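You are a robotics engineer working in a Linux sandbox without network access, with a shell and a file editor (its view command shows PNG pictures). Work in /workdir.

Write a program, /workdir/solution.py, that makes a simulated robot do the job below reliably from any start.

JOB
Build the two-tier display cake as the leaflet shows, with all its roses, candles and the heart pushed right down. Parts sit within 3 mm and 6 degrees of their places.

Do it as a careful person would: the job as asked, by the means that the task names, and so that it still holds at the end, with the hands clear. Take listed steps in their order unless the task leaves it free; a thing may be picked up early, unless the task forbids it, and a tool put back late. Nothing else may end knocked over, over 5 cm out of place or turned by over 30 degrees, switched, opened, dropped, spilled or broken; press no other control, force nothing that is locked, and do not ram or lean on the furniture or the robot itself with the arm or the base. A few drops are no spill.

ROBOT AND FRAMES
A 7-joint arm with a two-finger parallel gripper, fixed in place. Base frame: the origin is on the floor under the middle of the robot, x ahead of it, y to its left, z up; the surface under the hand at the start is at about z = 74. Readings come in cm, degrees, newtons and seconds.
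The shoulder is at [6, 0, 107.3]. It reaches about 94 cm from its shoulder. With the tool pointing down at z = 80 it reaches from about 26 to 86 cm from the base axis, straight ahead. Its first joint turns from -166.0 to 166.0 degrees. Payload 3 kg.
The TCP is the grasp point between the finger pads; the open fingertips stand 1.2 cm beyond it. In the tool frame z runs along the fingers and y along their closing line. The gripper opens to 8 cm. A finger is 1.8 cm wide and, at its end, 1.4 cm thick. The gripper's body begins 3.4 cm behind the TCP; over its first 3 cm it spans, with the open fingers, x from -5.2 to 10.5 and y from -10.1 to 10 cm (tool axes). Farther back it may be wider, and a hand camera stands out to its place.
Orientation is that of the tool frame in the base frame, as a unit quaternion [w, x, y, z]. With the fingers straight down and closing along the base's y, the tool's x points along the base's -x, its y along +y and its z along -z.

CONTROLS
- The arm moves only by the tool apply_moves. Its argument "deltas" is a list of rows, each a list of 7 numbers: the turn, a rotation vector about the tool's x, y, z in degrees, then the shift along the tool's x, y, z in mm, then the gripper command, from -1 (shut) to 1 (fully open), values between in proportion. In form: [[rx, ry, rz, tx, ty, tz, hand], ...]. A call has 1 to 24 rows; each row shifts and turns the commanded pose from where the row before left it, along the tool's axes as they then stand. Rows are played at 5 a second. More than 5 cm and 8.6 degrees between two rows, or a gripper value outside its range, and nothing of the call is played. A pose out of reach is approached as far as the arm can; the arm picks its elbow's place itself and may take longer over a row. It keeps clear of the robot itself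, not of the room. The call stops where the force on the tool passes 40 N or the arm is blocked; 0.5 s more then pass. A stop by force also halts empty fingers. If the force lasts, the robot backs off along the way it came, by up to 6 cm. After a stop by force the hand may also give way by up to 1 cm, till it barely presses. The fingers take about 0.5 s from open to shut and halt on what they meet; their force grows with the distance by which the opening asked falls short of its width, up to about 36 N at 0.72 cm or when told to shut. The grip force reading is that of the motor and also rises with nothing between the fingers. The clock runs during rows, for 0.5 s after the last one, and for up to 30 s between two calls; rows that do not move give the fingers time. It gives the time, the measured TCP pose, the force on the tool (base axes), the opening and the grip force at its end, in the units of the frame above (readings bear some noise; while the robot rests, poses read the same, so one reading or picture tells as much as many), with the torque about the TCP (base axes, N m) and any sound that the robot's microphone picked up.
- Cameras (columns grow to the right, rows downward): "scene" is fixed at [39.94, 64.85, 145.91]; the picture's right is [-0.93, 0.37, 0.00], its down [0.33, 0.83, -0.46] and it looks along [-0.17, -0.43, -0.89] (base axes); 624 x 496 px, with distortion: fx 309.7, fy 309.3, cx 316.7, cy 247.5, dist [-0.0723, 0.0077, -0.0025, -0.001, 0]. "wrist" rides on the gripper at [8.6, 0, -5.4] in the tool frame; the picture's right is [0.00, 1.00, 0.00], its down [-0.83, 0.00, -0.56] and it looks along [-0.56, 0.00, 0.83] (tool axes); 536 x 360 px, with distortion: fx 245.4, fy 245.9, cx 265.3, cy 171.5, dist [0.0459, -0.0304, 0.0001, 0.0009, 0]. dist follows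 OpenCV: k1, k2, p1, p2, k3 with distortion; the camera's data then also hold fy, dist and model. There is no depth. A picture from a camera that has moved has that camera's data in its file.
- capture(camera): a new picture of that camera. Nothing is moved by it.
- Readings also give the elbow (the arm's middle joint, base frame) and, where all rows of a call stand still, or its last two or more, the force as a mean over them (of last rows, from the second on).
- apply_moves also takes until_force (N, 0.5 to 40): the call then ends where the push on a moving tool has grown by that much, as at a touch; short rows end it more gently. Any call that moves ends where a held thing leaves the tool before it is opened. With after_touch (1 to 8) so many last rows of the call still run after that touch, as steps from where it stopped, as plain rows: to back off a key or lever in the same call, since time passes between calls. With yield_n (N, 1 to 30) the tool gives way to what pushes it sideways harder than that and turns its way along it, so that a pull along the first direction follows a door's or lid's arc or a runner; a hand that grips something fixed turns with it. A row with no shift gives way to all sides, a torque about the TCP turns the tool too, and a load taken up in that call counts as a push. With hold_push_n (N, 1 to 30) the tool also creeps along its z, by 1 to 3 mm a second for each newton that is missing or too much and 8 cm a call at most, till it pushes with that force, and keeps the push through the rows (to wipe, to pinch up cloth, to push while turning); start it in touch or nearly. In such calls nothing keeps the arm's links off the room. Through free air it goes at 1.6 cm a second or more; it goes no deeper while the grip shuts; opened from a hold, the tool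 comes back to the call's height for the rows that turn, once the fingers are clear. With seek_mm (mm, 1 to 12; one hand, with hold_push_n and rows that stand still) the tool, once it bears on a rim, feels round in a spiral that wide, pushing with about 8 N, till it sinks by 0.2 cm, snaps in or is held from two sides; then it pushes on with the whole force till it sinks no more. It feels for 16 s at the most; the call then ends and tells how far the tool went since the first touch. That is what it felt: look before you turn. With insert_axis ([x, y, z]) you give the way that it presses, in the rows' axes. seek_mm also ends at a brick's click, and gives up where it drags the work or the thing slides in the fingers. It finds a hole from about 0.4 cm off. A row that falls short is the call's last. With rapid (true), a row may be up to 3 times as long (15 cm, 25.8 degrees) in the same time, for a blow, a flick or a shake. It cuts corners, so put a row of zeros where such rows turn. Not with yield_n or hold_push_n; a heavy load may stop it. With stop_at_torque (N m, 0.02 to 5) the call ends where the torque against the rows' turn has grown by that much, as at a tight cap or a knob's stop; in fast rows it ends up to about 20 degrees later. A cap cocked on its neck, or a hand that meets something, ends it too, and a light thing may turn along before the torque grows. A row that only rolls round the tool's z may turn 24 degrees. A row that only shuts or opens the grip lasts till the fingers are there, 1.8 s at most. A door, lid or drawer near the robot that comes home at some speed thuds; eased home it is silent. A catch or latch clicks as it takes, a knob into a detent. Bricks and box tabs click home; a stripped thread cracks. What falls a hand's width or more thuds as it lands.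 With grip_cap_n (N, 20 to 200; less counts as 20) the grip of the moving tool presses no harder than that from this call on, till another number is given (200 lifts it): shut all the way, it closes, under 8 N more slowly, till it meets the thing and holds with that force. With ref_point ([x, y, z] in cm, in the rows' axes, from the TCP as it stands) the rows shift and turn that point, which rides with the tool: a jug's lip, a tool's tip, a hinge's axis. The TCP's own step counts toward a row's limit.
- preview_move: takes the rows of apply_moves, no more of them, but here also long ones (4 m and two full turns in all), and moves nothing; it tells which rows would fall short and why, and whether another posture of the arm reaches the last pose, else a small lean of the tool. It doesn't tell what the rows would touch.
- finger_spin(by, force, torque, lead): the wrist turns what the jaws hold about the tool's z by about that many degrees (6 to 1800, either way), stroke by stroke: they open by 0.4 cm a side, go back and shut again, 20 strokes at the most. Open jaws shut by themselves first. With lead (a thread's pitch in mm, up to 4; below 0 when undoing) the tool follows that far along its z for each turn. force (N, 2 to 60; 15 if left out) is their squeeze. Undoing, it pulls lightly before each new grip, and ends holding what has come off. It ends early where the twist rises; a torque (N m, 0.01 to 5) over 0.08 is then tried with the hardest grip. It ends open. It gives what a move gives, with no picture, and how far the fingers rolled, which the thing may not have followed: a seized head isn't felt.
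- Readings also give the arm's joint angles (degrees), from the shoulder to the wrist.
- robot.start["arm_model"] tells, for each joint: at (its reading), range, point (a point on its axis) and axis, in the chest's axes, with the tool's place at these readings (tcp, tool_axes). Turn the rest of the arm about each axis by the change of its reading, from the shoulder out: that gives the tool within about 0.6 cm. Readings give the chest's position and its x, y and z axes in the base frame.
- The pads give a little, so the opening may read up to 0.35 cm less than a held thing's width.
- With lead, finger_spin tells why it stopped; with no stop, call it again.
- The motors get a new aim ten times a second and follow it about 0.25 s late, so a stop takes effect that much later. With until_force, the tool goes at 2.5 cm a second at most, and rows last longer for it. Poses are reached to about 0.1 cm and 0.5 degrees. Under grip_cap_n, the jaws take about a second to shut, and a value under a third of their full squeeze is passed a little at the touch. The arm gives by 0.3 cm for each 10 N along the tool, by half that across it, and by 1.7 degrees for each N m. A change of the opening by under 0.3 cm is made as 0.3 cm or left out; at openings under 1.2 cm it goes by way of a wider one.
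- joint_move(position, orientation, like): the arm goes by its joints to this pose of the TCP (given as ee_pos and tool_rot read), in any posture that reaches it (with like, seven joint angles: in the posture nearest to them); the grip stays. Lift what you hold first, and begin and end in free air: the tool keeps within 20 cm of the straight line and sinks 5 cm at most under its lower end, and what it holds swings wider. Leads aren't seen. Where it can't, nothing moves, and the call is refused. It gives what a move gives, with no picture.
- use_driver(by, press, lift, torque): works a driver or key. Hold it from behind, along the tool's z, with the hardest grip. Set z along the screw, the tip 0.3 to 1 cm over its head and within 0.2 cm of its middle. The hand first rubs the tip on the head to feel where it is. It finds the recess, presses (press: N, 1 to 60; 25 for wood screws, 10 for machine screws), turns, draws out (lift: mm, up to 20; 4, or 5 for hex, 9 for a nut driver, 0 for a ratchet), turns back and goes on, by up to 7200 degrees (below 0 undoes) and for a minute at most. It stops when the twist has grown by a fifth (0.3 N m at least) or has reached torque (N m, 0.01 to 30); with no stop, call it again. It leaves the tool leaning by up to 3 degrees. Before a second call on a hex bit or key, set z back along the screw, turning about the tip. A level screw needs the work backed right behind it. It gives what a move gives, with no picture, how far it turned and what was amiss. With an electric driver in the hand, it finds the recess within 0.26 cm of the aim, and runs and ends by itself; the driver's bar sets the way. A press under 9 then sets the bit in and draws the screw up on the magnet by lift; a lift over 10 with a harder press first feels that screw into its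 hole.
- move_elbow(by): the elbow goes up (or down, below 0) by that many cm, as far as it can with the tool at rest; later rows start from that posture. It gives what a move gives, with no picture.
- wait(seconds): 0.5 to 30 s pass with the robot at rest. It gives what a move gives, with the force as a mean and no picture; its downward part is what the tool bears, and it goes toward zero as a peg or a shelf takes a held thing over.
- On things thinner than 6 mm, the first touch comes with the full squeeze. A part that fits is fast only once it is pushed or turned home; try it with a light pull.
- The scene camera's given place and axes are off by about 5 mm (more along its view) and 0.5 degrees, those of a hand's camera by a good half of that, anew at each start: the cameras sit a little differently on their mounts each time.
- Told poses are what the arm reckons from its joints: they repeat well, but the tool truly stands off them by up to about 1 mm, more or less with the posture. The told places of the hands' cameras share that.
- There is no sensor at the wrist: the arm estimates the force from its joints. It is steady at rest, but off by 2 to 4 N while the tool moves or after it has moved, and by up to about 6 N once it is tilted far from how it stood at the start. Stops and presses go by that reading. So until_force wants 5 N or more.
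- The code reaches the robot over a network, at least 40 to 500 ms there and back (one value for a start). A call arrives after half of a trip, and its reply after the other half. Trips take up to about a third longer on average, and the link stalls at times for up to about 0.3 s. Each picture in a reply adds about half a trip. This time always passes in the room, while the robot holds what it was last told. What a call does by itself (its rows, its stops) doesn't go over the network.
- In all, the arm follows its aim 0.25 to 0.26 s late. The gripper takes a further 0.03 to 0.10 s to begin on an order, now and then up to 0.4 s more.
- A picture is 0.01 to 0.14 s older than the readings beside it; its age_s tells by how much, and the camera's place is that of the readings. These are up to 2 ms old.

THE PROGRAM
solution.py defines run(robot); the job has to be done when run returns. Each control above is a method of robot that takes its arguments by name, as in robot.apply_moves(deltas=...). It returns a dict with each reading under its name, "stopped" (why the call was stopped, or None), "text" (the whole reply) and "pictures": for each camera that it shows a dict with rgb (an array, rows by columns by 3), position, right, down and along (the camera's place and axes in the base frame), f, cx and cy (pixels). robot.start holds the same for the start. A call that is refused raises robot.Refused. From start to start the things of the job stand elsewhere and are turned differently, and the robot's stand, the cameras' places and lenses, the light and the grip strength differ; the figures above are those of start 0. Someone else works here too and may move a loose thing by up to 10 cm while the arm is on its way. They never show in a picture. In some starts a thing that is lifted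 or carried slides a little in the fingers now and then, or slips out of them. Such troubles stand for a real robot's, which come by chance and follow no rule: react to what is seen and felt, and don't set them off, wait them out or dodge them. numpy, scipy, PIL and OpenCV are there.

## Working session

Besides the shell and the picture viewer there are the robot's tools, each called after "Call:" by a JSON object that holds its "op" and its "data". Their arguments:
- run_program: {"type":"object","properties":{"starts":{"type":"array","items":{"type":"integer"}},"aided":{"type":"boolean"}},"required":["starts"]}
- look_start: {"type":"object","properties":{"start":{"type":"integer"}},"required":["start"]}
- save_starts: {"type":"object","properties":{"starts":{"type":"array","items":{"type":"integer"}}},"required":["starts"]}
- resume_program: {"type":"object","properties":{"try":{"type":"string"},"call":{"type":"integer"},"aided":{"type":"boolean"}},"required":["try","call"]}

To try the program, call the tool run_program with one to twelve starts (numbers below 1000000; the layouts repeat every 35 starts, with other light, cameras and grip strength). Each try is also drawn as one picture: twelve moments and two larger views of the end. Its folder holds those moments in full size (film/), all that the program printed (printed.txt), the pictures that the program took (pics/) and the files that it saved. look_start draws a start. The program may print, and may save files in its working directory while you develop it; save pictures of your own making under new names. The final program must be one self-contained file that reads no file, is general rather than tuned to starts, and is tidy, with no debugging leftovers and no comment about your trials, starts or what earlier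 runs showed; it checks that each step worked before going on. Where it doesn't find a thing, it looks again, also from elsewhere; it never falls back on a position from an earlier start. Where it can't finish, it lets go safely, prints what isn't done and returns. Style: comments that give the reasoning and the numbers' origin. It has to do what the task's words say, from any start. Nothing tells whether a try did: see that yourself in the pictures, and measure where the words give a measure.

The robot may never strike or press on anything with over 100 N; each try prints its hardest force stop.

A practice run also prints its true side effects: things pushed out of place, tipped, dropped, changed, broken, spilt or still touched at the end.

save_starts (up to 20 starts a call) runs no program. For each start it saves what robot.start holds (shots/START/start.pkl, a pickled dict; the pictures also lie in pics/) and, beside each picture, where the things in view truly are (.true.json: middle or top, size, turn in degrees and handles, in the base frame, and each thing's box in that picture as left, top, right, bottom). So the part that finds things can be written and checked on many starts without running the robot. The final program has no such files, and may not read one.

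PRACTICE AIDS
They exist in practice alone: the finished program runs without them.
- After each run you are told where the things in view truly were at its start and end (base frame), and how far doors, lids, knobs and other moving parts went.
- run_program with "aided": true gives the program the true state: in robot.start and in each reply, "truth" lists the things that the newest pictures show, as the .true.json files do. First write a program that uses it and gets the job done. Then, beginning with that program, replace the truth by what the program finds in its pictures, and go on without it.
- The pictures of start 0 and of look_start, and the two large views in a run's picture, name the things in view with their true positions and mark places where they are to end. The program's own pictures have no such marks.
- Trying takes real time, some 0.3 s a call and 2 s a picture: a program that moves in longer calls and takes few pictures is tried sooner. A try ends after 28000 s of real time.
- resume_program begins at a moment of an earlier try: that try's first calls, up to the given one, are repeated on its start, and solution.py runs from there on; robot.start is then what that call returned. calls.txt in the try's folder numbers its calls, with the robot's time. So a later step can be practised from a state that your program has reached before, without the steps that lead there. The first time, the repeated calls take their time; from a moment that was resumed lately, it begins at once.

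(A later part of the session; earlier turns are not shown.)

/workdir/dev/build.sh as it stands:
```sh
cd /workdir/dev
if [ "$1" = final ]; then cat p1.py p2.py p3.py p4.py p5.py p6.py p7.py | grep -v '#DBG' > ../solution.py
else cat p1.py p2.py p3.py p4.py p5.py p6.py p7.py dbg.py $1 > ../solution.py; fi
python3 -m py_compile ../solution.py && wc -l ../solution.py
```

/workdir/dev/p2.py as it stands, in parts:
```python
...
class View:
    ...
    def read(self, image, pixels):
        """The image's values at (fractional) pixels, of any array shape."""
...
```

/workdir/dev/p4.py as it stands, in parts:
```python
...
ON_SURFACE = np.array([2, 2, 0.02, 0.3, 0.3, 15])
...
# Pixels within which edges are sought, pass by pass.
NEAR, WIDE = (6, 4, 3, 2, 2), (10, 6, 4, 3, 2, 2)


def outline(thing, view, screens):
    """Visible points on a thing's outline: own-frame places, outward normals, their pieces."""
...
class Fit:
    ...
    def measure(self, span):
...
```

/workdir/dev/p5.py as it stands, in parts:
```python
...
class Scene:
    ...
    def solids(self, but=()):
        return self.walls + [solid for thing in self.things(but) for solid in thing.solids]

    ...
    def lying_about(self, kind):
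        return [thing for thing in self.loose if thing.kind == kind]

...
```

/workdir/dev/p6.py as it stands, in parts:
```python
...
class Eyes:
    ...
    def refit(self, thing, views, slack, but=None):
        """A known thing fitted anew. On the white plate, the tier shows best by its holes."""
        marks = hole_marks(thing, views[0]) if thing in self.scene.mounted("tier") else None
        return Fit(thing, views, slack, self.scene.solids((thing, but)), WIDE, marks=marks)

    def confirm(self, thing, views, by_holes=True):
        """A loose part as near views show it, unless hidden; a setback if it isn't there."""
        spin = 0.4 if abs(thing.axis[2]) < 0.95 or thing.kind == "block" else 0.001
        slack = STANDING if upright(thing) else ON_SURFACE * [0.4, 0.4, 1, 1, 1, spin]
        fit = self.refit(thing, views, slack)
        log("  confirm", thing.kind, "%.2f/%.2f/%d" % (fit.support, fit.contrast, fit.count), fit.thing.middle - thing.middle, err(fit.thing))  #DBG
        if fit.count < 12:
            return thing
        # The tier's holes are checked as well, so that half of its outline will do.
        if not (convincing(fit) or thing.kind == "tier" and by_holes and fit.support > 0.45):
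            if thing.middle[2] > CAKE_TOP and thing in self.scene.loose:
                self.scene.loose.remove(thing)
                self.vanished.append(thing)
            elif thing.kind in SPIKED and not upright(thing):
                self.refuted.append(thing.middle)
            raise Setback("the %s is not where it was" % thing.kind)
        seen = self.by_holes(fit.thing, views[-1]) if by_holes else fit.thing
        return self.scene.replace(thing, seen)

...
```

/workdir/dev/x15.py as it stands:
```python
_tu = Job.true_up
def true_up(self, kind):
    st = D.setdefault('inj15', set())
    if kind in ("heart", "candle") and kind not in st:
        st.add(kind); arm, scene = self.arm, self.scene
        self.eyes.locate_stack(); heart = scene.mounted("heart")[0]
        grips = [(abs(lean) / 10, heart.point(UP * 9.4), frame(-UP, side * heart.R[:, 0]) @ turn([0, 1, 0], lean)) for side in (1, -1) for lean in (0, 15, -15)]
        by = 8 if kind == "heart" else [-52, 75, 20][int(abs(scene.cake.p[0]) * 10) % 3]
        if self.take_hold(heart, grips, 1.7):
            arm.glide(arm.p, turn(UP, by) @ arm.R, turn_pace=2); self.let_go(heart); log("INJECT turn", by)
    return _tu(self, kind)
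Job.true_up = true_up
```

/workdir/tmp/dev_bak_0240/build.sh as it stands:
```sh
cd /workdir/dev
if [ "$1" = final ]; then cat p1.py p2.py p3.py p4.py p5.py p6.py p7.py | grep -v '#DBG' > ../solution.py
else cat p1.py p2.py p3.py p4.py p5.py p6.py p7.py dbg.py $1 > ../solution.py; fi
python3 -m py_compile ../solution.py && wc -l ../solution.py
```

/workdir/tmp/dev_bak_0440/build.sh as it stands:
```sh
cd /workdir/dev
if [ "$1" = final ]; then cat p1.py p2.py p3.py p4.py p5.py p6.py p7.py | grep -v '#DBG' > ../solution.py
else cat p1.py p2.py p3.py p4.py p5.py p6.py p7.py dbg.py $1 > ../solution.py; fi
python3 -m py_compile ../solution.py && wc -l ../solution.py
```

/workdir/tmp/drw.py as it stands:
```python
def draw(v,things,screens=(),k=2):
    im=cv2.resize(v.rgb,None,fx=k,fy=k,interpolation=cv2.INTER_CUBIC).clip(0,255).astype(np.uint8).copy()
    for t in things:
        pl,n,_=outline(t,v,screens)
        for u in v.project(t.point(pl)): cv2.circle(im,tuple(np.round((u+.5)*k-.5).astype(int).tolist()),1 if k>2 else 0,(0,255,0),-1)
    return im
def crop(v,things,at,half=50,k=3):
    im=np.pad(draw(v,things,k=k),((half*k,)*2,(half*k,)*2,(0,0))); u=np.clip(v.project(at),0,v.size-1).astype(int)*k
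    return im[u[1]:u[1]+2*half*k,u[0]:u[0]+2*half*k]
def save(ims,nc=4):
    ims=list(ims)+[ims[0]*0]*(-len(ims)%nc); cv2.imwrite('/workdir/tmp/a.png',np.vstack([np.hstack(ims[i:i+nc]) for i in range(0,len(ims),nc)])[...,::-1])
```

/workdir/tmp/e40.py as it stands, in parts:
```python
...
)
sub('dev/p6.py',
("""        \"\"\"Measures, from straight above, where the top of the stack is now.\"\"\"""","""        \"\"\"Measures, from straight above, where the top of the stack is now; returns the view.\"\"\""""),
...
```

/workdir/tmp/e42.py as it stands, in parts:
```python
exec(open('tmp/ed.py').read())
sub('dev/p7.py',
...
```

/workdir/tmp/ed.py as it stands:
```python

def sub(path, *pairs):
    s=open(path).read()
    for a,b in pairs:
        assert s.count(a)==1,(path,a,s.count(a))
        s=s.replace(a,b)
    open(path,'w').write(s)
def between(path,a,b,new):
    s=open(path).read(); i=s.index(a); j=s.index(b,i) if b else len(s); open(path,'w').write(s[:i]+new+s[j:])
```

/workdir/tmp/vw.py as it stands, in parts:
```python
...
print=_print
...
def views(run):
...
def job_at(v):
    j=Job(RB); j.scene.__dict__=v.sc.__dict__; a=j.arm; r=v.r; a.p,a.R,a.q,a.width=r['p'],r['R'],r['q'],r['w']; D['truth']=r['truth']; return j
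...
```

```bash
cd /workdir; awk '$1+0>=13 && $1+0<=62' runs/070_start136/log.txt | grep -v "cake 1\|cake 0\|stack \|confirm\|swing\|posture\| rose 0\." | cut -c1-190 | head -60
```

```text
 13/ 39   in hand kept 0.73 wide 0.81 px 2.0 tip [-0.13  0.05  0.15] ang 0.4 | was e[ 0.13 -0.05 -0.01] t0/1 fit e[-0.01 -0.    0.14] t0/1
 13/ 39 INJECT rose
 13/ 47   set down [ 14.6  -25.05   2.27] tilt 48 cost 8.8
 16/ 55 hunt rose [ 38.51 -17.69  76.27] missing 0 [(array([ 38.24, -18.56,  75.12]), 'e[ 0.02  0.   -0.09] t94/88 y176.2')]
 16/ 55 fetch rose [0.31 0.33 0.66 1.81]
 17/ 57   pick cost 0.0 lean 14 tilt 14 camz 0.24
 18/ 67   grip w 2.41 [-0.03  0.04  0.07] [1.05 0.45 2.02]
 20/ 73   place cost 0.0
 20/ 80   lowered [-0.  0.] True first 0.00 high 0.00 [1.3 1.7 1.9] w 2.41
 21/ 83   seated 0.99/0.25/77 [-0.    0.04 -0.02] askew 0.2 | seat e[ 0.03 -0.22 -0.  ] t0/0
 21/ 83 fetch rose [0.24 0.88 1.79]
 22/ 85   pick cost 0.2 lean 0 tilt 0 camz 0.00
 23/ 93   grip w 2.38 [-0.02 -0.01 -0.01] [1.02 2.67 1.  ]
 25/109   set down [ 16.97 -16.95   1.35] tilt 52 cost 9.7
 28/117   rose 1.00/0.55 0.99/0.54 0.90/0.31 0.85/0.33 0.84/0.30
 28/117 hunt rose [ 46.66 -20.13  75.35] missing 0 [(array([ 45.15, -23.19,  76.17]), 'e[-0.05 -0.09  0.02] t180/180 y109.6')]
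 28/117 fetch rose [ 0.82  1.79 50.  ]
 29/119   pick cost 0.9 lean 14 tilt 14 camz 0.24
 30/130   grip w 2.44 [ 0.01 -0.07  0.06] [1.37 1.24 0.14]
 32/137   place cost 0.0
 32/145   lowered [0. 0.] True first 0.01 high 0.01 [-0.2  0.6  2. ] w 2.38
 33/148   seated 1.00/0.43/78 [0.01 0.02 0.  ] askew 0.3 | seat e[-0.1  -0.17 -0.  ] t0/0
 33/148 fetch rose [ 2.31 50.  ]
 34/150   pick cost 0.5 lean 56 tilt 38 camz 0.62
 35/159   grip w 2.38 [0.02 0.   0.03] [0.69 0.11 2.39]
 37/181   set down [ 14.42 -25.03   0.73] tilt 68 cost 6.9
 40/190   rose 1.00/0.75 0.86/0.63 0.86/0.63 0.85/0.63 0.85/0.62
 40/190 hunt rose [ 38.54 -17.53  74.73] missing 0 [(array([ 38.72, -17.52,  74.86]), 'e[ 0.07 -0.02 -0.02] t70/67 y158.8')]
 40/190 fetch rose [50.   1.8]
 41/192   pick cost 0.9 lean 42 tilt 27 camz -0.46
 42/202   grip w 2.38 [0.   0.01 0.06] [-0.17  1.79  0.86]
 44/212   place cost 0.0
 44/219   lowered [0. 0.] True first 0.07 high 0.07 [0.9 1.1 1.3] w 2.38
 45/222   seated 1.00/0.38/95 [0.07 0.02 0.12] askew 0.5 | seat e[-0.01 -0.19 -0.  ] t0/0
 45/222 fetch rose [10.67]
 46/225   re-lay inf 1.7
 46/225   pick cost 1.7 lean 138 tilt 42 camz 0.67
 47/233   grip w 2.41 [ 0.04  0.01 -0.03] [ 0.83  0.12 -0.59]
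 47/245   set down [ 14.51 -25.06   1.85] tilt 110 cost 14.0
 50/255 hunt rose [ 38.47 -17.64  75.85] missing 0 [(array([ 39.3 , -18.41,  74.8 ]), 'e[-0.05 -0.18 -0.09] t76/67 y-6.6')]
 50/255 fetch rose [2.46]
 51/257   pick cost 1.1 lean 56 tilt 20 camz 0.34
 52/267   grip w 2.38 [-0.   -0.    0.06] [-1.36  1.75  0.73]
 54/288   set down [ 14.58 -25.06   1.33] tilt 68 cost 4.7
 57/297 hunt rose [ 38.5  -17.76  75.33] missing 0 [(array([ 37.96, -17.75,  75.22]), 'e[ 0.11 -0.05  0.02] t89/88 y-0.8')]
 57/297 fetch rose [2.68]
 58/299   pick cost 1.2 lean 56 tilt 33 camz 0.54
 59/309   grip w 2.38 [-0.03 -0.03  0.09] [0.92 2.03 0.77]
 61/319   place cost 0.1
 61/326   lowered [-0.  0.] True first -0.03 high -0.03 [1.9 1.6 2.1] w 2.38
 62/329   seated 0.64/0.40/100 [-0.04 -0.01 -0.01] askew 0.7 | seat e[ 0.09 -0.1  -0.  ] t0/0
 62/329 fetch pillar [2.24 1.62 0.94 0.5 ]
```

```bash
cd /workdir; cat dev/x9.py; cat dev/x9.py dev/x15.py > dev/x17.py; bash dev/build.sh x17.py
```

```text
def _run(robot):
    job = Job(robot); debug(job, robot); arm, scene = job.arm, job.scene
    rng = np.random.default_rng(int(np.asarray(robot.start["pictures"]["scene"]["rgb"]).sum()))
    todo = {k: (int(rng.integers(KIT[k])), str(rng.choice(["high", "low", "off"]))) for k in map(str, rng.choice(LEAFLET_ORDER, 3, replace=False))}
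    _print("DROPS", todo); lower = job.lower
    def faulty(seat, offset):
        k = seat.kind
        if k in todo and not job.borrowed(k) and len(scene.mounted(k)) == todo[k][0]:
            how = todo.pop(k)[1]; p, R = pose_for(seat, scene.held)
            if how != "high": arm.glide(p + UP * (HANDLING[k].depth + 1.0) + (how == "off") * 0.8 * heading(rng.uniform(0, 360)), R, pace=0.5)
            log("INJECT", k, how); arm.set_opening(arm.width + 0.8); arm.play([[0] * 6] * 5)
            job.holding = lambda: job.__dict__.pop("holding") and False
            raise Setback("dropped " + k)
        return lower(seat, offset)
    job.lower = faulty
    job.build(); job.finish()
2828 ../solution.py
```

Call:
{"op": "run_program", "data": {"starts": [137,139,140,141], "aided": true}}

```text
start 137: the program ran to its end; ended at 1275 s after 633 calls; force stops 0; side effects: none; picture: runs/071_start137/film.png
truly, at the start (base frame, cm): cake pillar middle [32.7, 12.5, 75.1], turned -142.0 degrees; sugar rose middle [60.9, -17.2, 76.7], turned -88.0 degrees; cake pillar middle [41.7, 0.0, 75.1], turned 136.0 degrees; sugar rose middle [61.1, -22.4, 76.7], turned -88.0 degrees; cake pillar middle [57.8, 36.8, 75.1], turned 90.0 degrees; sugar rose middle [61.3, -27.6, 76.7], turned -88.0 degrees; cake pillar middle [41.1, 29.2, 75.1], turned -12.0 degrees; sugar rose middle [66.1, -17.0, 76.7], turned -88.0 degrees; separator plate middle [74.5, 34.3, 77.6], turned -87.0 degrees; top tier middle [68.8, 19.8, 76.7], turned -88.0 degrees; heart topper middle [38.0, -30.4, 74.6], turned -53.0 degrees; cake candle middle [66.3, -22.2, 78.9], turned -88.0 degrees; cake candle middle [66.5, -27.4, 78.9], turned -88.0 degrees; cake candle middle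 [71.3, -16.8, 78.9], turned -88.0 degrees; cake candle middle [71.5, -22.0, 78.9], turned -88.0 degrees; decoration block middle [66.3, -22.2, 75.5], turned -88.0 degrees
truly, at the end (base frame, cm): cake pillar middle [54.2, 6.4, 83.9], turned -171.0 degrees; sugar rose middle [50.8, 2.0, 81.9], turned 133.0 degrees; cake pillar middle [63.0, -2.4, 83.9], turned -110.0 degrees; cake pillar middle [54.3, -2.4, 83.9], turned 160.0 degrees; sugar rose middle [58.7, -5.8, 81.9], turned -57.0 degrees; separator plate middle [58.7, 2.0, 87.8], turned 91.0 degrees; top tier middle [58.7, 2.0, 90.3], turned -180.0 degrees; heart topper middle [58.7, 2.1, 95.5], turned -89.0 degrees; cake candle middle [56.3, 4.5, 95.0], turned 143.0 degrees; cake candle middle [61.1, 4.4, 95.0], turned -58.0 degrees; cake candle middle [61.1, -0.3, 95.0], turned 15.0 degrees; cake candle middle [56.3, -0.4, 95.0], turned 163.0 degrees; display cake middle [58.6, 2.0, 78.1], turned -90.0 degrees; pillar block middle [49.6, 26.5, 75.5], turned -90.0 degrees
DROPS {'tier': (0, 'high'), 'heart': (0, 'low'), 'rose': (3, 'low')}
The cake is built. | 1x dropped rose. | 1x dropped tier. | 1x dropped heart.
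VERDICT ro2 0.04 t0 | pi3 0.05 t0 | pl1 0.08 t0 y1 | ti1 0.09 t0 y-0 | he1 0.12 t0 y1 | ca4 0.13 t0

start 139: the program ran to its end; ended at 1887 s after 824 calls; force stops 0; side effects: none; picture: runs/071_start139/film.png
truly, at the start (base frame, cm): cake pillar middle [33.1, 34.2, 75.1], turned -170.0 degrees; sugar rose middle [67.5, 24.7, 76.7], turned -39.0 degrees; cake pillar middle [38.5, 40.1, 75.1], turned 56.0 degrees; sugar rose middle [71.5, 21.4, 76.7], turned -39.0 degrees; cake pillar middle [45.4, 61.5, 75.1], turned -72.0 degrees; sugar rose middle [75.6, 18.1, 76.7], turned -39.0 degrees; cake pillar middle [26.2, 43.9, 75.1], turned 26.0 degrees; sugar rose middle [70.8, 28.7, 76.7], turned -39.0 degrees; separator plate middle [39.1, 76.7, 77.6], turned -28.0 degrees; top tier middle [53.5, 67.6, 76.7], turned -43.0 degrees; heart topper middle [80.0, 40.1, 74.6], turned 90.0 degrees; cake candle middle [74.8, 25.4, 78.9], turned -39.0 degrees; cake candle middle [78.9, 22.1, 78.9], turned -39.0 degrees; cake candle middle [74.1, 32.7, 78.9], turned -39.0 degrees; cake candle middle [78.1, 29.4, 78.9], turned -39.0 degrees; pillar block middle [34.0, 57.3, 75.5], turned -45.0 degrees
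truly, at the end (base frame, cm): cake pillar middle [51.6, 46.4, 83.9], turned 108.0 degrees; sugar rose middle [63.2, 40.9, 81.9], turned 157.0 degrees; cake pillar middle [57.8, 40.2, 83.9], turned -163.0 degrees; sugar rose middle [52.3, 51.9, 81.9], turned 156.0 degrees; sugar rose middle [52.2, 40.9, 81.9], turned 175.0 degrees; separator plate middle [57.8, 46.5, 87.8], turned -45.0 degrees; top tier middle [57.8, 46.4, 90.3], turned -45.0 degrees; heart topper middle [57.8, 46.4, 95.5], turned 135.0 degrees; cake candle middle [57.9, 49.8, 95.0], turned 54.0 degrees; cake candle middle [54.4, 46.4, 95.0], turned -24.0 degrees; cake candle middle [61.2, 46.4, 95.0], turned -136.0 degrees; cake candle middle [57.8, 43.0, 95.0], turned -74.0 degrees; display cake middle [57.7, 46.4, 78.1], turned -45.0 degrees; pillar block middle [34.0, 57.3, 75.5], turned -45.0 degrees
DROPS {'plate': (0, 'low'), 'tier': (0, 'off'), 'candle': (0, 'low')}
The cake is built. | 1x dropped plate. | 1x dropped tier. | 1x dropped candle.
VERDICT ro3 0.08 t0 | pi2 0.06 t0 | pl1 0.11 t0 y0 | ti1 0.06 t0 y0 | he1 0.04 t0 y0 | ca4 0.13 t0

start 140: the program ran to its end; ended at 1282 s after 783 calls; force stops 0; side effects: none; picture: runs/071_start140/film.png
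truly, at the start (base frame, cm): cake pillar middle [29.9, 43.0, 75.1], turned -109.0 degrees; sugar rose middle [63.3, 28.5, 76.7], turned -18.0 degrees; cake pillar middle [41.7, 62.4, 75.1], turned -12.0 degrees; sugar rose middle [68.3, 26.9, 76.7], turned -18.0 degrees; cake pillar middle [45.7, 36.6, 75.1], turned -140.0 degrees; sugar rose middle [73.2, 25.3, 76.7], turned -18.0 degrees; cake pillar middle [12.4, 67.3, 75.1], turned 110.0 degrees; sugar rose middle [64.9, 33.5, 76.7], turned -18.0 degrees; separator plate middle [36.0, 75.8, 77.6], turned -31.0 degrees; top tier middle [50.6, 70.1, 76.7], turned -45.0 degrees; heart topper middle [56.2, 17.3, 74.6], turned -114.0 degrees; cake candle middle [69.9, 31.9, 78.9], turned -18.0 degrees; cake candle middle [74.8, 30.3, 78.9], turned -18.0 degrees; cake candle middle [66.5, 38.4, 78.9], turned -18.0 degrees; cake candle middle [71.5, 36.8, 78.9], turned -18.0 degrees; pillar block middle [30.5, 60.9, 75.5], turned -45.0 degrees
truly, at the end (base frame, cm): cake pillar middle [54.2, 56.2, 83.9], turned 75.0 degrees; cake pillar middle [48.0, 50.0, 83.9], turned -147.0 degrees; sugar rose middle [48.7, 44.4, 81.9], turned 45.0 degrees; cake pillar middle [54.2, 43.7, 83.9], turned 123.0 degrees; sugar rose middle [48.7, 55.5, 81.9], turned -29.0 degrees; separator plate middle [54.3, 50.0, 87.8], turned -45.0 degrees; top tier middle [54.1, 49.9, 90.3], turned -45.0 degrees; heart topper middle [54.1, 49.9, 95.5], turned 135.0 degrees; cake candle middle [54.1, 53.3, 95.0], turned -116.0 degrees; cake candle middle [54.2, 46.5, 95.0], turned -94.0 degrees; cake candle middle [57.5, 49.9, 95.0], turned 38.0 degrees; cake candle middle [50.7, 49.9, 95.0], turned -107.0 degrees; display cake middle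 [54.2, 49.9, 78.1], turned -45.0 degrees; decoration block middle [69.9, 31.9, 75.5], turned -18.0 degrees; pillar block middle [30.5, 60.9, 75.5], turned -45.0 degrees
DROPS {'pillar': (3, 'low'), 'rose': (1, 'low'), 'candle': (2, 'off')}
The cake is built. | 1x dropped rose. | 1x dropped pillar. | 1x dropped candle.
VERDICT ro2 0.04 t0 | pi3 0.05 t0 | pl1 0.11 t0 y0 | ti1 0.13 t0 y0 | he1 0.12 t0 y0 | ca4 0.13 t0

start 141: the program ran to its end; ended at 1973 s after 1009 calls; force stops 0; side effects: none; picture: runs/071_start141/film.png
truly, at the start (base frame, cm): cake pillar middle [42.0, -5.8, 75.1], turned -10.0 degrees; sugar rose middle [62.0, -27.4, 76.7], turned -117.0 degrees; cake pillar middle [43.9, 9.5, 75.1], turned -160.0 degrees; sugar rose middle [59.6, -32.0, 76.7], turned -117.0 degrees; cake pillar middle [80.8, -1.5, 75.1], turned 40.0 degrees; sugar rose middle [57.3, -36.7, 76.7], turned -117.0 degrees; cake pillar middle [79.0, -12.3, 75.1], turned -149.0 degrees; sugar rose middle [66.6, -29.7, 76.7], turned -117.0 degrees; separator plate middle [70.5, 27.6, 77.6], turned -57.0 degrees; top tier middle [74.2, 9.0, 76.7], turned -90.0 degrees; heart topper middle [44.8, -30.9, 74.6], turned -135.0 degrees; cake candle middle [64.3, -34.3, 78.9], turned -117.0 degrees; cake candle middle [62.0, -39.0, 78.9], turned -117.0 degrees; cake candle middle [71.3, -32.0, 78.9], turned -117.0 degrees; cake candle middle [68.9, -36.7, 78.9], turned -117.0 degrees; pillar block middle [54.6, 16.5, 75.5], turned -90.0 degrees
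truly, at the end (base frame, cm): cake pillar middle [59.2, -3.6, 83.9], turned 158.0 degrees; sugar rose middle [55.8, -8.0, 81.9], turned 84.0 degrees; cake pillar middle [59.3, -12.4, 83.9], turned 76.0 degrees; sugar rose middle [63.6, -15.7, 81.9], turned 119.0 degrees; separator plate middle [63.7, -8.0, 87.8], turned -180.0 degrees; top tier middle [63.6, -8.0, 90.3], turned 179.0 degrees; heart topper middle [63.6, -7.9, 95.5], turned 90.0 degrees; cake candle middle [61.1, -10.3, 95.0], turned 123.0 degrees; cake candle middle [61.3, -5.5, 95.0], turned 24.0 degrees; cake candle middle [66.1, -5.6, 95.0], turned -66.0 degrees; cake candle middle [66.0, -10.4, 95.0], turned 22.0 degrees; display cake middle [63.6, -8.0, 78.1], turned -90.0 degrees; pillar block middle [54.6, 16.5, 75.5], turned -90.0 degrees; decoration block middle [64.3, -34.3, 75.5], turned -117.0 degrees
DROPS {'heart': (0, 'low'), 'candle': (1, 'high'), 'pillar': (1, 'off')}
The cake is built. | 1x dropped pillar. | 9x the pillar is not where it was. | 1x the bar has been moved. | 1x dropped heart. | 1x dropped candle.
VERDICT ro2 0.09 t0 | pi2 0.06 t0 | pl1 0.10 t0 y-0 | ti1 0.06 t0 y-1 | he1 0.06 t0 y-0 | ca4 0.14 t0
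```

```bash
cd /workdir; grep -n "INJECT\|SETBACK\|hunt\|confirm pillar\|survey missing\|fetch pillar\|ends\|neighbour" runs/071_start141/log.txt | cut -c1-200 | sed -n 1,48p
```

```text
21:  9/ 21 survey missing {} [('tier', -17, 11, 3), ('plate', -36, 7, 4), ('block', 26, 1, 2), ('candle', 26, 1, 5), ('candle', 24, 8, 5), ('candle', 29, 5, 5), ('candle', 31, -2, 5), ('rose', 24, -4,
23:  9/ 22     swing ends off by 4
67: 29/134 fetch pillar [ 0.47  0.51 50.   50.  ]
68: 30/137   ends ['0.75', '0.24']
69: 30/137   confirm pillar 1.00/0.70/128 [ 0.  0. -0.] e[0.08 0.11 0.  ] t90/90 y0.2
71: 31/142   confirm pillar 1.00/0.49/173 [-0.01 -0.01 -0.  ] e[ 0.06  0.11 -0.  ] t90/90 y0.1
79: 34/164 fetch pillar [ 1.23 50.   50.  ]
80: 35/169   ends ['0.70', '0.27']
81: 35/169   confirm pillar 1.00/0.65/128 [ 0. -0. -0.] e[ 0.03  0.01 -0.  ] t90/90 y0.2
83: 36/172   confirm pillar 1.00/0.58/174 [ 0.01  0.01 -0.  ] e[ 0.04  0.02 -0.  ] t90/90 y0.2
89: 38/185 INJECT pillar off
90: 38/187 SETBACK dropped pillar
96: 45/201 hunt pillar [67.43 -4.15 87.41] missing 1 [(array([80.8 , -1.41, 75.09]), 'e[-0.03  0.13 -0.01] t90/90 y0.3')]
111: 48/208 survey missing {} [('tier', -17, 11, 3), ('plate', -36, 7, 4), ('block', 26, 1, 1), ('candle', 31, -2, 5), ('candle', 24, 8, 5), ('candle', 26, 1, 5), ('candle', 29, 5, 5), ('bar', -25, -9
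112: 48/208 fetch pillar [50.   13.34 50.  ]
113: 49/211   ends ['0.70', '0.36']
114: 49/211   confirm pillar 1.00/0.65/127 [ 0. -0. -0.] e[ 0.01  0.1  -0.01] t90/90 y0.5
117: 50/216   confirm pillar 0.99/0.39/150 [-0.03 -0.03 -0.  ] e[-0.02  0.08 -0.01] t90/90 y0.5
119: 50/228     swing ends off by 6
122: 53/244 hunt pillar [ 40.35 -14.19  75.1 ] missing 0 [(array([ 39.97, -14.33,  75.09]), 'e[ 0.02 -0.04 -0.01] t90/90 y0.0')]
123: 53/244 fetch pillar [50.   50.    2.29]
124: 54/246   ends ['0.73', '0.23']
125: 54/246   confirm pillar 1.00/0.68/125 [-0.  0. -0.] e[ 0.06 -0.04 -0.01] t90/90 y0.1
127: 54/251     swing ends off by 6
128: 55/253   confirm pillar 0.99/0.48/129 [ 0.03  0.04 -0.  ] e[ 0.08  0.   -0.02] t90/90 y0.1
138: 60/294 fetch pillar [50. 50.]
139: 61/296   ends ['0.64', '0.24']
140: 61/296   confirm pillar 0.99/0.60/125 [-0.  0. -0.] e[ 0.07  0.02 -0.02] t90/90 y-0.1
148: 65/314   confirm pillar 1.00/0.66/157 [ 0.07 -0.03 -0.  ] e[ 0.05 -0.02 -0.02] t90/90 y-0.2
150: 68/325 hunt pillar [ 77.7  -13.    75.08] missing 0 [(array([ 77.07, -13.35,  75.01]), 'e[ 0.08  0.   -0.09] t90/90 y-0.2')]
154: 70/329   confirm pillar 0.99/0.51/166 [-0.02 -0.01 -0.  ] e[ 0.06 -0.   -0.09] t90/90 y0.2
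156: 73/340 hunt pillar [ 77.02 -19.6   75.01] missing 0 [(array([ 76.72, -19.41,  75.06]), 'e[ 0.   -0.06 -0.03] t91/90 y-0.2')]
163: 76/361 fetch pillar [50.   10.42]
164: 77/365   ends ['0.73', '0.26']
165: 77/365   confirm pillar 1.00/0.68/130 [ 0.  0. -0.] e[-0.05 -0.06 -0.04] t91/90 y-0.1
168: 78/368   confirm pillar 1.00/0.45/169 [ 0.02 -0.   -0.  ] e[-0.03 -0.07 -0.04] t91/90 y-0.0
172: 81/391 hunt pillar [39.58 -8.09 75.13] missing 0 [(array([39.52, -8.08, 75.08]), 'e[-0.04  0.01 -0.02] t90/90 y-0.4')]
173: 81/391 fetch pillar [50.    2.83]
174: 82/393   ends ['0.78', '0.25']
175: 82/393   confirm pillar 1.00/0.73/128 [-0.  0. -0.] e[ 0.01 -0.   -0.02] t90/90 y-0.3
177: 82/398     swing ends off by 23
178: 83/400   confirm pillar 0.98/0.54/163 [ 0.01  0.05 -0.01] e[ 0.03  0.05 -0.03] t90/90 y-0.2
186: 86/425 fetch pillar [50.]
187: 87/432   ends ['0.00', '0.00']
188: 87/432   confirm pillar 0.00/0.00/124 [-0.02 -0.01 -0.  ] e[13.27 36.86  0.  ] t90/90 y-166.0
189: 87/432 SETBACK the pillar is not where it was
204: 90/441 survey missing {} [('tier', -17, 11, 3), ('plate', -36, 7, 4), ('block', 26, 1, 1), ('candle', 31, -2, 5), ('candle', 29, -6, 5), ('candle', 29, 5, 5), ('candle', 26, 1, 5), ('bar', -25, -
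205: 90/441 fetch pillar [4.18]
```

```bash
cd /workdir; sed -n '96,112p;186,330p' runs/071_start141/log.txt | grep "SETBACK\|hunt\|confirm pillar\|survey missing\|fetch pillar\|  pillar\|neighbour" | sed "s/('\(tier\|plate\|block\|candle\|bar\|riser\|heart\)', [-0-9, ]*),\? \?//g" | cut -c1-170
```

```text
 45/201 hunt pillar [67.43 -4.15 87.41] missing 1 [(array([80.8 , -1.41, 75.09]), 'e[-0.03  0.13 -0.01] t90/90 y0.3')]
 48/208   pillar 0.91/0.62 0.91/0.57
 48/208   pillar 0.91/0.62 0.91/0.57 0.55/0.37 0.55/0.26 0.57/0.25 0.65/0.55 0.62/0.21 0.48/0.25
 48/208 survey missing {} [('pillar', 4, 15, 1), ('pillar', -7, 17, 1), ('pillar', -54, 30, 1), ]
 48/208 fetch pillar [50.   13.34 50.  ]
 86/425 fetch pillar [50.]
 87/432   confirm pillar 0.00/0.00/124 [-0.02 -0.01 -0.  ] e[13.27 36.86  0.  ] t90/90 y-166.0
 87/432 SETBACK the pillar is not where it was
 90/441   pillar 0.00/0.00 0.56/0.26 0.60/0.26 0.54/0.27 0.59/0.24 0.66/0.20 0.65/0.19
 90/441 survey missing {} [('pillar', 57, -4, 1), ]
 90/441 fetch pillar [4.18]
 91/443   confirm pillar 0.17/0.04/133 [-0.32 -0.36 -0.  ] e[ -1.94 -54.81  -8.8 ] t90/0
 91/443 SETBACK the pillar is not where it was
 94/452   pillar 0.62/0.24 0.60/0.46 0.50/0.38 0.58/0.23 0.52/0.27 0.64/0.21 0.59/0.23
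 94/452 survey missing {'pillar': 1} []
 99/464   pillar 0.62/0.24 0.58/0.23 0.52/0.27 0.64/0.21 0.59/0.23 0.60/0.21 0.94/0.35
 99/464 survey missing {} [('pillar', -17, 17, 1), ]
 99/464 fetch pillar [12.21]
100/469   confirm pillar 0.98/0.36/121 [ 0. -0. -0.] e[-0.03  0.12  0.  ] t90/90 y179.9
101/475   confirm pillar 0.21/0.03/87 [ 1.88  0.08 -0.  ] e[1.84 0.2  0.  ] t90/90 y-164.0
101/475 SETBACK the pillar is not where it was
104/484   pillar 0.97/0.45
104/484 survey missing {} [('pillar', -18, 16, 1), ]
104/484 fetch pillar [15.26]
105/489   confirm pillar 0.98/0.30/127 [ 0. -0. -0.] e[-0.    0.13  0.01] t90/90 y179.9
106/495   confirm pillar 0.18/0.07/88 [1.72 0.28 0.  ] e[1.71 0.42 0.01] t90/90 y-163.6
106/495 SETBACK the pillar is not where it was
109/504   pillar 0.96/0.40
109/504 survey missing {} [('pillar', -18, 16, 1), ]
109/504 fetch pillar [18.3]
110/509   confirm pillar 0.98/0.32/128 [ 0. -0. -0.] e[-0.02  0.13  0.01] t90/90 y179.9
111/515   confirm pillar 0.16/0.08/88 [1.65 0.26 0.  ] e[1.61 0.39 0.01] t90/90 y-164.3
111/515 SETBACK the pillar is not where it was
114/524   pillar 0.93/0.41
114/524 survey missing {} [('pillar', -18, 16, 1), ]
114/524 fetch pillar [21.31]
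115/529   confirm pillar 0.98/0.31/127 [-0. -0. -0.] e[-0.01  0.15  0.01] t90/90 y179.9
116/535   confirm pillar 0.17/0.10/89 [1.62 0.27 0.  ] e[1.6  0.43 0.01] t90/90 y-164.4
116/535 SETBACK the pillar is not where it was
119/544   pillar 0.96/0.40
119/544 survey missing {} [('pillar', -18, 16, 1), ]
119/544 fetch pillar [24.34]
120/549   confirm pillar 0.96/0.29/128 [ 0.  0. -0.] e[-0.01  0.13  0.01] t90/90 y179.9
```

```bash
cd /workdir; sed -n '330,420p' runs/071_start141/log.txt | grep "SETBACK\|hunt\|confirm pillar\|survey missing\|fetch pillar\|neighbour\|pick cost\|re-lay" | sed "s/('\(tier\|plate\|block\|candle\|bar\|riser\|heart\)', [-0-9, ]*),\? \?//g" | cut -c1-150; OMP_NUM_THREADS=1 python3 tmp/vw.py 071_start141 "[100,101]" 1.5 2
```

```text
120/549   re-lay inf 15.4
120/549   pick cost 15.4 lean 90 tilt 6 camz 0.10
121/555   confirm pillar 0.18/0.05/87 [ 1.79  0.16 -0.  ] e[1.77 0.29 0.01] t90/90 y-163.5
121/555 SETBACK the pillar is not where it was
124/564 survey missing {} [('pillar', -18, 16, 1), ]
124/564 fetch pillar [27.37]
125/569   confirm pillar 0.98/0.33/128 [ 0.  0. -0.] e[-0.    0.12  0.02] t90/90 y179.9
125/569   re-lay inf 18.5
125/569   pick cost 18.5 lean 90 tilt 6 camz 0.10
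126/575   confirm pillar 0.18/0.11/90 [1.59 0.27 0.  ] e[1.57 0.38 0.02] t90/90 y-164.5
126/575 SETBACK the pillar is not where it was
129/584 survey missing {} [('pillar', -18, 16, 1), ]
129/584 fetch pillar [30.4]
130/589   confirm pillar 0.98/0.36/127 [-0. -0. -0.] e[-0.02  0.13  0.02] t90/90 y179.9
130/589   re-lay inf 21.5
130/589   pick cost 21.5 lean 90 tilt 6 camz 0.10
131/595   confirm pillar 0.18/0.06/88 [1.76 0.3  0.  ] e[1.73 0.43 0.02] t90/90 y-163.5
131/595 SETBACK the pillar is not where it was
134/604 survey missing {} [('pillar', -18, 16, 1), ]
134/604 fetch pillar [33.42]
135/609   confirm pillar 0.96/0.37/127 [ 0. -0. -0.] e[0.   0.14 0.02] t90/90 y179.9
135/609   re-lay inf 24.5
135/609   pick cost 24.5 lean 90 tilt 6 camz 0.10
136/615   confirm pillar 0.00/0.00/0 [0. 0. 0.] e[0.   0.14 0.02] t90/90 y179.9
139/640 hunt pillar [ 40.39 -14.17  75.29] missing 0 [(array([ 40.37, -14.22,  75.08]), 'e[ 0.02 -0.04 -0.02] t90/90 y-179.6')]
139/640 fetch pillar [2.82]
140/642   confirm pillar 1.00/0.61/125 [-0.  0. -0.] e[ 0.01 -0.04 -0.02] t90/90 y-179.4
140/642   pick cost 1.2 lean 72 tilt 18 camz -0.32
141/649   confirm pillar 1.00/0.52/129 [ 0.02 -0.02 -0.  ] e[ 0.03 -0.06 -0.03] t90/90 y-179.5
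```

View /workdir/tmp/a.png

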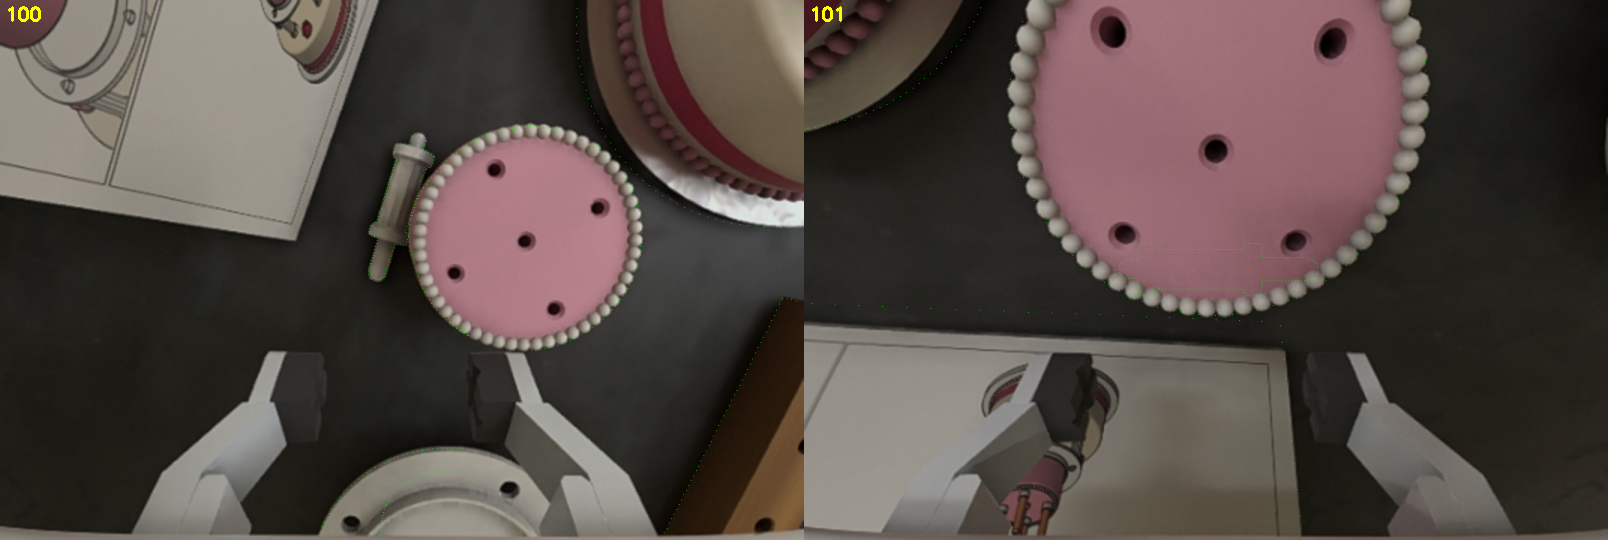

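```bash
cd /workdir; sed -n 127,250p dev/p4.py; grep -n "survey missing" runs/071_start141/log.txt | sed -n '4p' | cut -c1-400
```

```text
def outline(thing, view, screens):
    """Visible points on a thing's outline: own-frame places, outward normals, their pieces."""
    found, hulls = [], []
    for number, body in enumerate(thing.bodies):
        if ((body - view.place) @ view.axes[:, 2]).min() < 1:
            continue
        pixels = view.project(body)
        ring = cv2.convexHull(pixels.astype(np.float32), returnPoints=False).ravel()
        sides = np.roll(pixels[ring], -1, 0) - pixels[ring]
        lengths = np.linalg.norm(sides, axis=1) + 1e-9
        normals = sides[:, ::-1] * [1, -1] / lengths[:, None]
        ends = np.cumsum(lengths)
        along = np.arange(0, ends[-1], max(2.0, ends[-1] / 160))
        side = np.searchsorted(ends, along)
        share = (1 - (ends[side] - along) / lengths[side])[:, None]
        corners = thing.pieces[number].corners
        places = corners[ring][side] * (1 - share) + corners[np.roll(ring, -1)][side] * share
        found.append((places, normals[side], np.full(len(side), number)))
        hulls.append((number, normals, (pixels[ring] * normals).sum(1)))
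    if not found:
        return np.empty((0, 3)), np.empty((0, 2)), np.empty(0, int)
    places, normals, numbers = (np.concatenate(column) for column in zip(*found))
    points = thing.point(places)
    pixels = view.project(points)
    keep = view.shows(pixels + 2 * normals) & view.shows(pixels - 2 * normals)
    for number, facing, offsets in hulls:
        keep &= (numbers == number) | (((pixels + 0.7 * normals) @ facing.T - offsets).max(1) > 0)
    to_eye = (view.place - points) / np.linalg.norm(view.place - points, axis=1)[:, None]
    sight = points[:, None] + to_eye[:, None] * np.geomspace(0.6, 16, 11)[:, None]
    for solid in screens:
        if solid.distance(thing.middle) < 22:
            keep &= solid.distance(sight).min(1) > 0.1
    return places[keep], normals[keep], numbers[keep]


def edges(thing, view, places, normals, numbers, span):
    """Along each normal, within `span` pixels: the best edge's offset and strength.

    Also how much more like the piece's colour it is inside of the outline than outside.
    """
    steps = np.arange(-span - 2, span + 2.1, 0.5)
    line = view.project(thing.point(places))[:, None] + steps[:, None] * normals[:, None]
    beside = normals[:, None, ::-1] * [1, -1]
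    colours = sum(view.read(view.rgb, line + beside * by) for by in (-1, 0, 1)) / 3
    like = np.zeros(line.shape[:2])
    for number in np.unique(numbers):
        image = view.classes[thing.pieces[number].colour]
        like[numbers == number] = view.read(image, line[numbers == number])
    change = np.linalg.norm(colours[:, 4:] - colours[:, :-4], axis=2)
    before, here, after = change[:, 1:-3], change[:, 2:-2], change[:, 3:-1]
    inside, outside, offsets = like[:, :-8], like[:, 8:], steps[4:-4]
    # A change of 40 grey levels is a sure edge: stronger ones mustn't outweigh it by much.
    score = ((here >= before) & (here > after)) * here / (here + 25) \
        * (0.2 + inside) * (1.3 - outside) * np.exp(-(offsets / span) ** 2)
    rows, best = np.arange(len(line)), np.argmax(score, 1)
    a, b, c = before[rows, best], here[rows, best], after[rows, best]
    offset = offsets[best] + 0.25 * np.clip((c - a) / np.maximum(2 * b - a - c, 1e-3), -1, 1)
    middle = len(offsets) // 2
    return offset, b * (score[rows, best] > 0), like[:, middle + 1] - like[:, middle + 8]


class Fit:
    """A thing moved so that its outline lies on the edges that some views show.

    `slack` tells how far off it may have been: cm along and degrees about `axes`, round
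    `pivot`. `screens` are solids that may hide it; `marks` are points on it (own frame) with
    their pixels in the first view. Of the result, `support` is the share of the outline that
    lies on edges, `contrast` how well the colours agree, `count` how many points were seen.
    """

    def __init__(self, thing, views, slack, screens=(), spans=NEAR, axes=np.eye(3),
                 pivot=None, marks=None):
        self.start, self.views, self.screens, self.axes = thing, views, screens, axes
        self.marks = marks
        self.pivot = thing.middle if pivot is None else pivot
        self.slack = np.concatenate([slack[:3], np.radians(slack[3:])])
        self.change = np.zeros(6)
        for span in spans:
            self.improve(span)
        self.thing = self.posed(self.change)
        misses, strengths, contrasts, _ = self.measure(2)
        self.count = len(misses)
        self.support = np.sum((np.abs(misses) < 1.2) & (strengths > 10)) / max(self.count, 20)
        self.contrast = contrasts.sum() / max(self.count, 20)
        self.merit = self.support ** 2 * (max(self.contrast, 0) + 0.05)

    def posed(self, change):
        shift, spin = (change * self.slack).reshape(2, 3)
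        return self.start.moved(self.axes @ shift, turn_by(self.axes @ spin), self.pivot)

    def measure(self, span):
        thing = self.posed(self.change)
        nudged = [self.posed(self.change + 1e-3 * np.eye(6)[i]) for i in range(6)]
        found = [(np.empty(0), np.empty(0), np.empty(0), np.empty((0, 6)))]
        for view in self.views:
            places, normals, numbers = outline(thing, view, self.screens)
            if len(places):
                pixels = view.project(thing.point(places))
                slopes = [((view.project(other.point(places)) - pixels) * normals).sum(1) / 1e-3
                          for other in nudged]
                found.append((*edges(thing, view, places, normals, numbers, span),
                              np.column_stack(slopes)))
        return [np.concatenate(column) for column in zip(*found)]

    def improve(self, span):
        misses, strengths, _, slopes = self.measure(span)
        # Shading makes a whole outline seem up to a pixel fatter or thinner: a seventh unknown.
        slopes = np.column_stack([slopes, np.full(len(misses), 0.7)])
        # Neighbours err alike, so a whole outline counts as 25 points good to half a pixel.
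        trust = ramp(strengths, 5, 20) * min(1, 25 / max(len(misses), 1)) / 0.5 ** 2
        if self.marks:
            places, pixels = self.marks
            things = [self.posed(self.change + by) for by in 1e-3 * np.eye(7, 6, -1)]
            now, *nudged = (self.views[0].project(thing.point(places)).ravel() for thing in things)
            slopes = np.vstack([slopes, np.column_stack([*(nudged - now) / 1e-3, 0 * now])])
            misses = np.append(misses, pixels.ravel() - now)
            trust = np.append(trust, np.full(len(now), 1 / 0.5 ** 2))
        step = np.zeros(7)
        for _ in range(4):
            weights = trust / (1 + ((misses - slopes @ step) / (0.4 * span)) ** 2)
            step = np.linalg.solve(slopes.T * weights @ slopes + np.eye(7),
                                   slopes.T @ (weights * misses) - np.append(self.change, 0))
        self.change = self.change + step[:6]

223: 94/452 survey missing {'pillar': 1} [('tier', -17, 11, 3), ('plate', -36, 7, 4), ('block', 26, 1, 1), ('candle', 31, -2, 5), ('candle', 29, -6, 5), ('candle', 26, 1, 5), ('candle', 29, 5, 5), ('bar', -25, -9, 2), ('riser', -36, 7, 2), ('heart', 23, -19, 1)]
```

```bash
cd /workdir; cat > tmp/q13.py <<'EOF'
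import sys; sys.argv=['x']
exec(open('tmp/vw.py').read().split("if __name__")[0])
V=views('071_start141')
for i in (101,106,111,116,121,126,131,136):
    v=V[i]; j=job_at(v); p=j.scene.lying_about('pillar')[0]
    f=j.eyes.refit(p,[v],ON_SURFACE*[0.4,0.4,1,1,1,0.4])
    print(i,len(outline(p,v,j.scene.solids([p]))[0]),f.count,'%.2f'%f.support)
EOF
OMP_NUM_THREADS=1 python3 tmp/q13.py
```

```text
101 1 87 0.21
106 1 88 0.18
111 1 88 0.16
116 1 89 0.17
121 1 87 0.18
126 2 90 0.18
131 1 88 0.18
136 0 0 0.00
```

```bash
cd /workdir; cat > tmp/e43.py <<'EOF'
exec(open('tmp/ed.py').read())
sub('dev/p4.py',
("""NEAR, WIDE = (6, 4, 3, 2, 2), (10, 6, 4, 3, 2, 2)
""","""NEAR, WIDE = (6, 4, 3, 2, 2), (10, 6, 4, 3, 2, 2)
# With fewer points of its outline in sight, two for each unknown, a thing counts as hidden.
GLIMPSE = 12
"""),
("""        misses, strengths, _, slopes = self.measure(span)
""","""        misses, strengths, _, slopes = self.measure(span)
        if len(misses) < GLIMPSE and not self.marks:
            return
"""))
sub('dev/p6.py',("        if fit.count < 12:\n","        if fit.count < GLIMPSE:\n"))
EOF
python3 tmp/e43.py; bash dev/build.sh; OMP_NUM_THREADS=1 python3 tmp/q13.py | head -3
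```

```text
2803 ../solution.py
101 1 1 0.00
106 1 1 0.00
111 1 1 0.00
```

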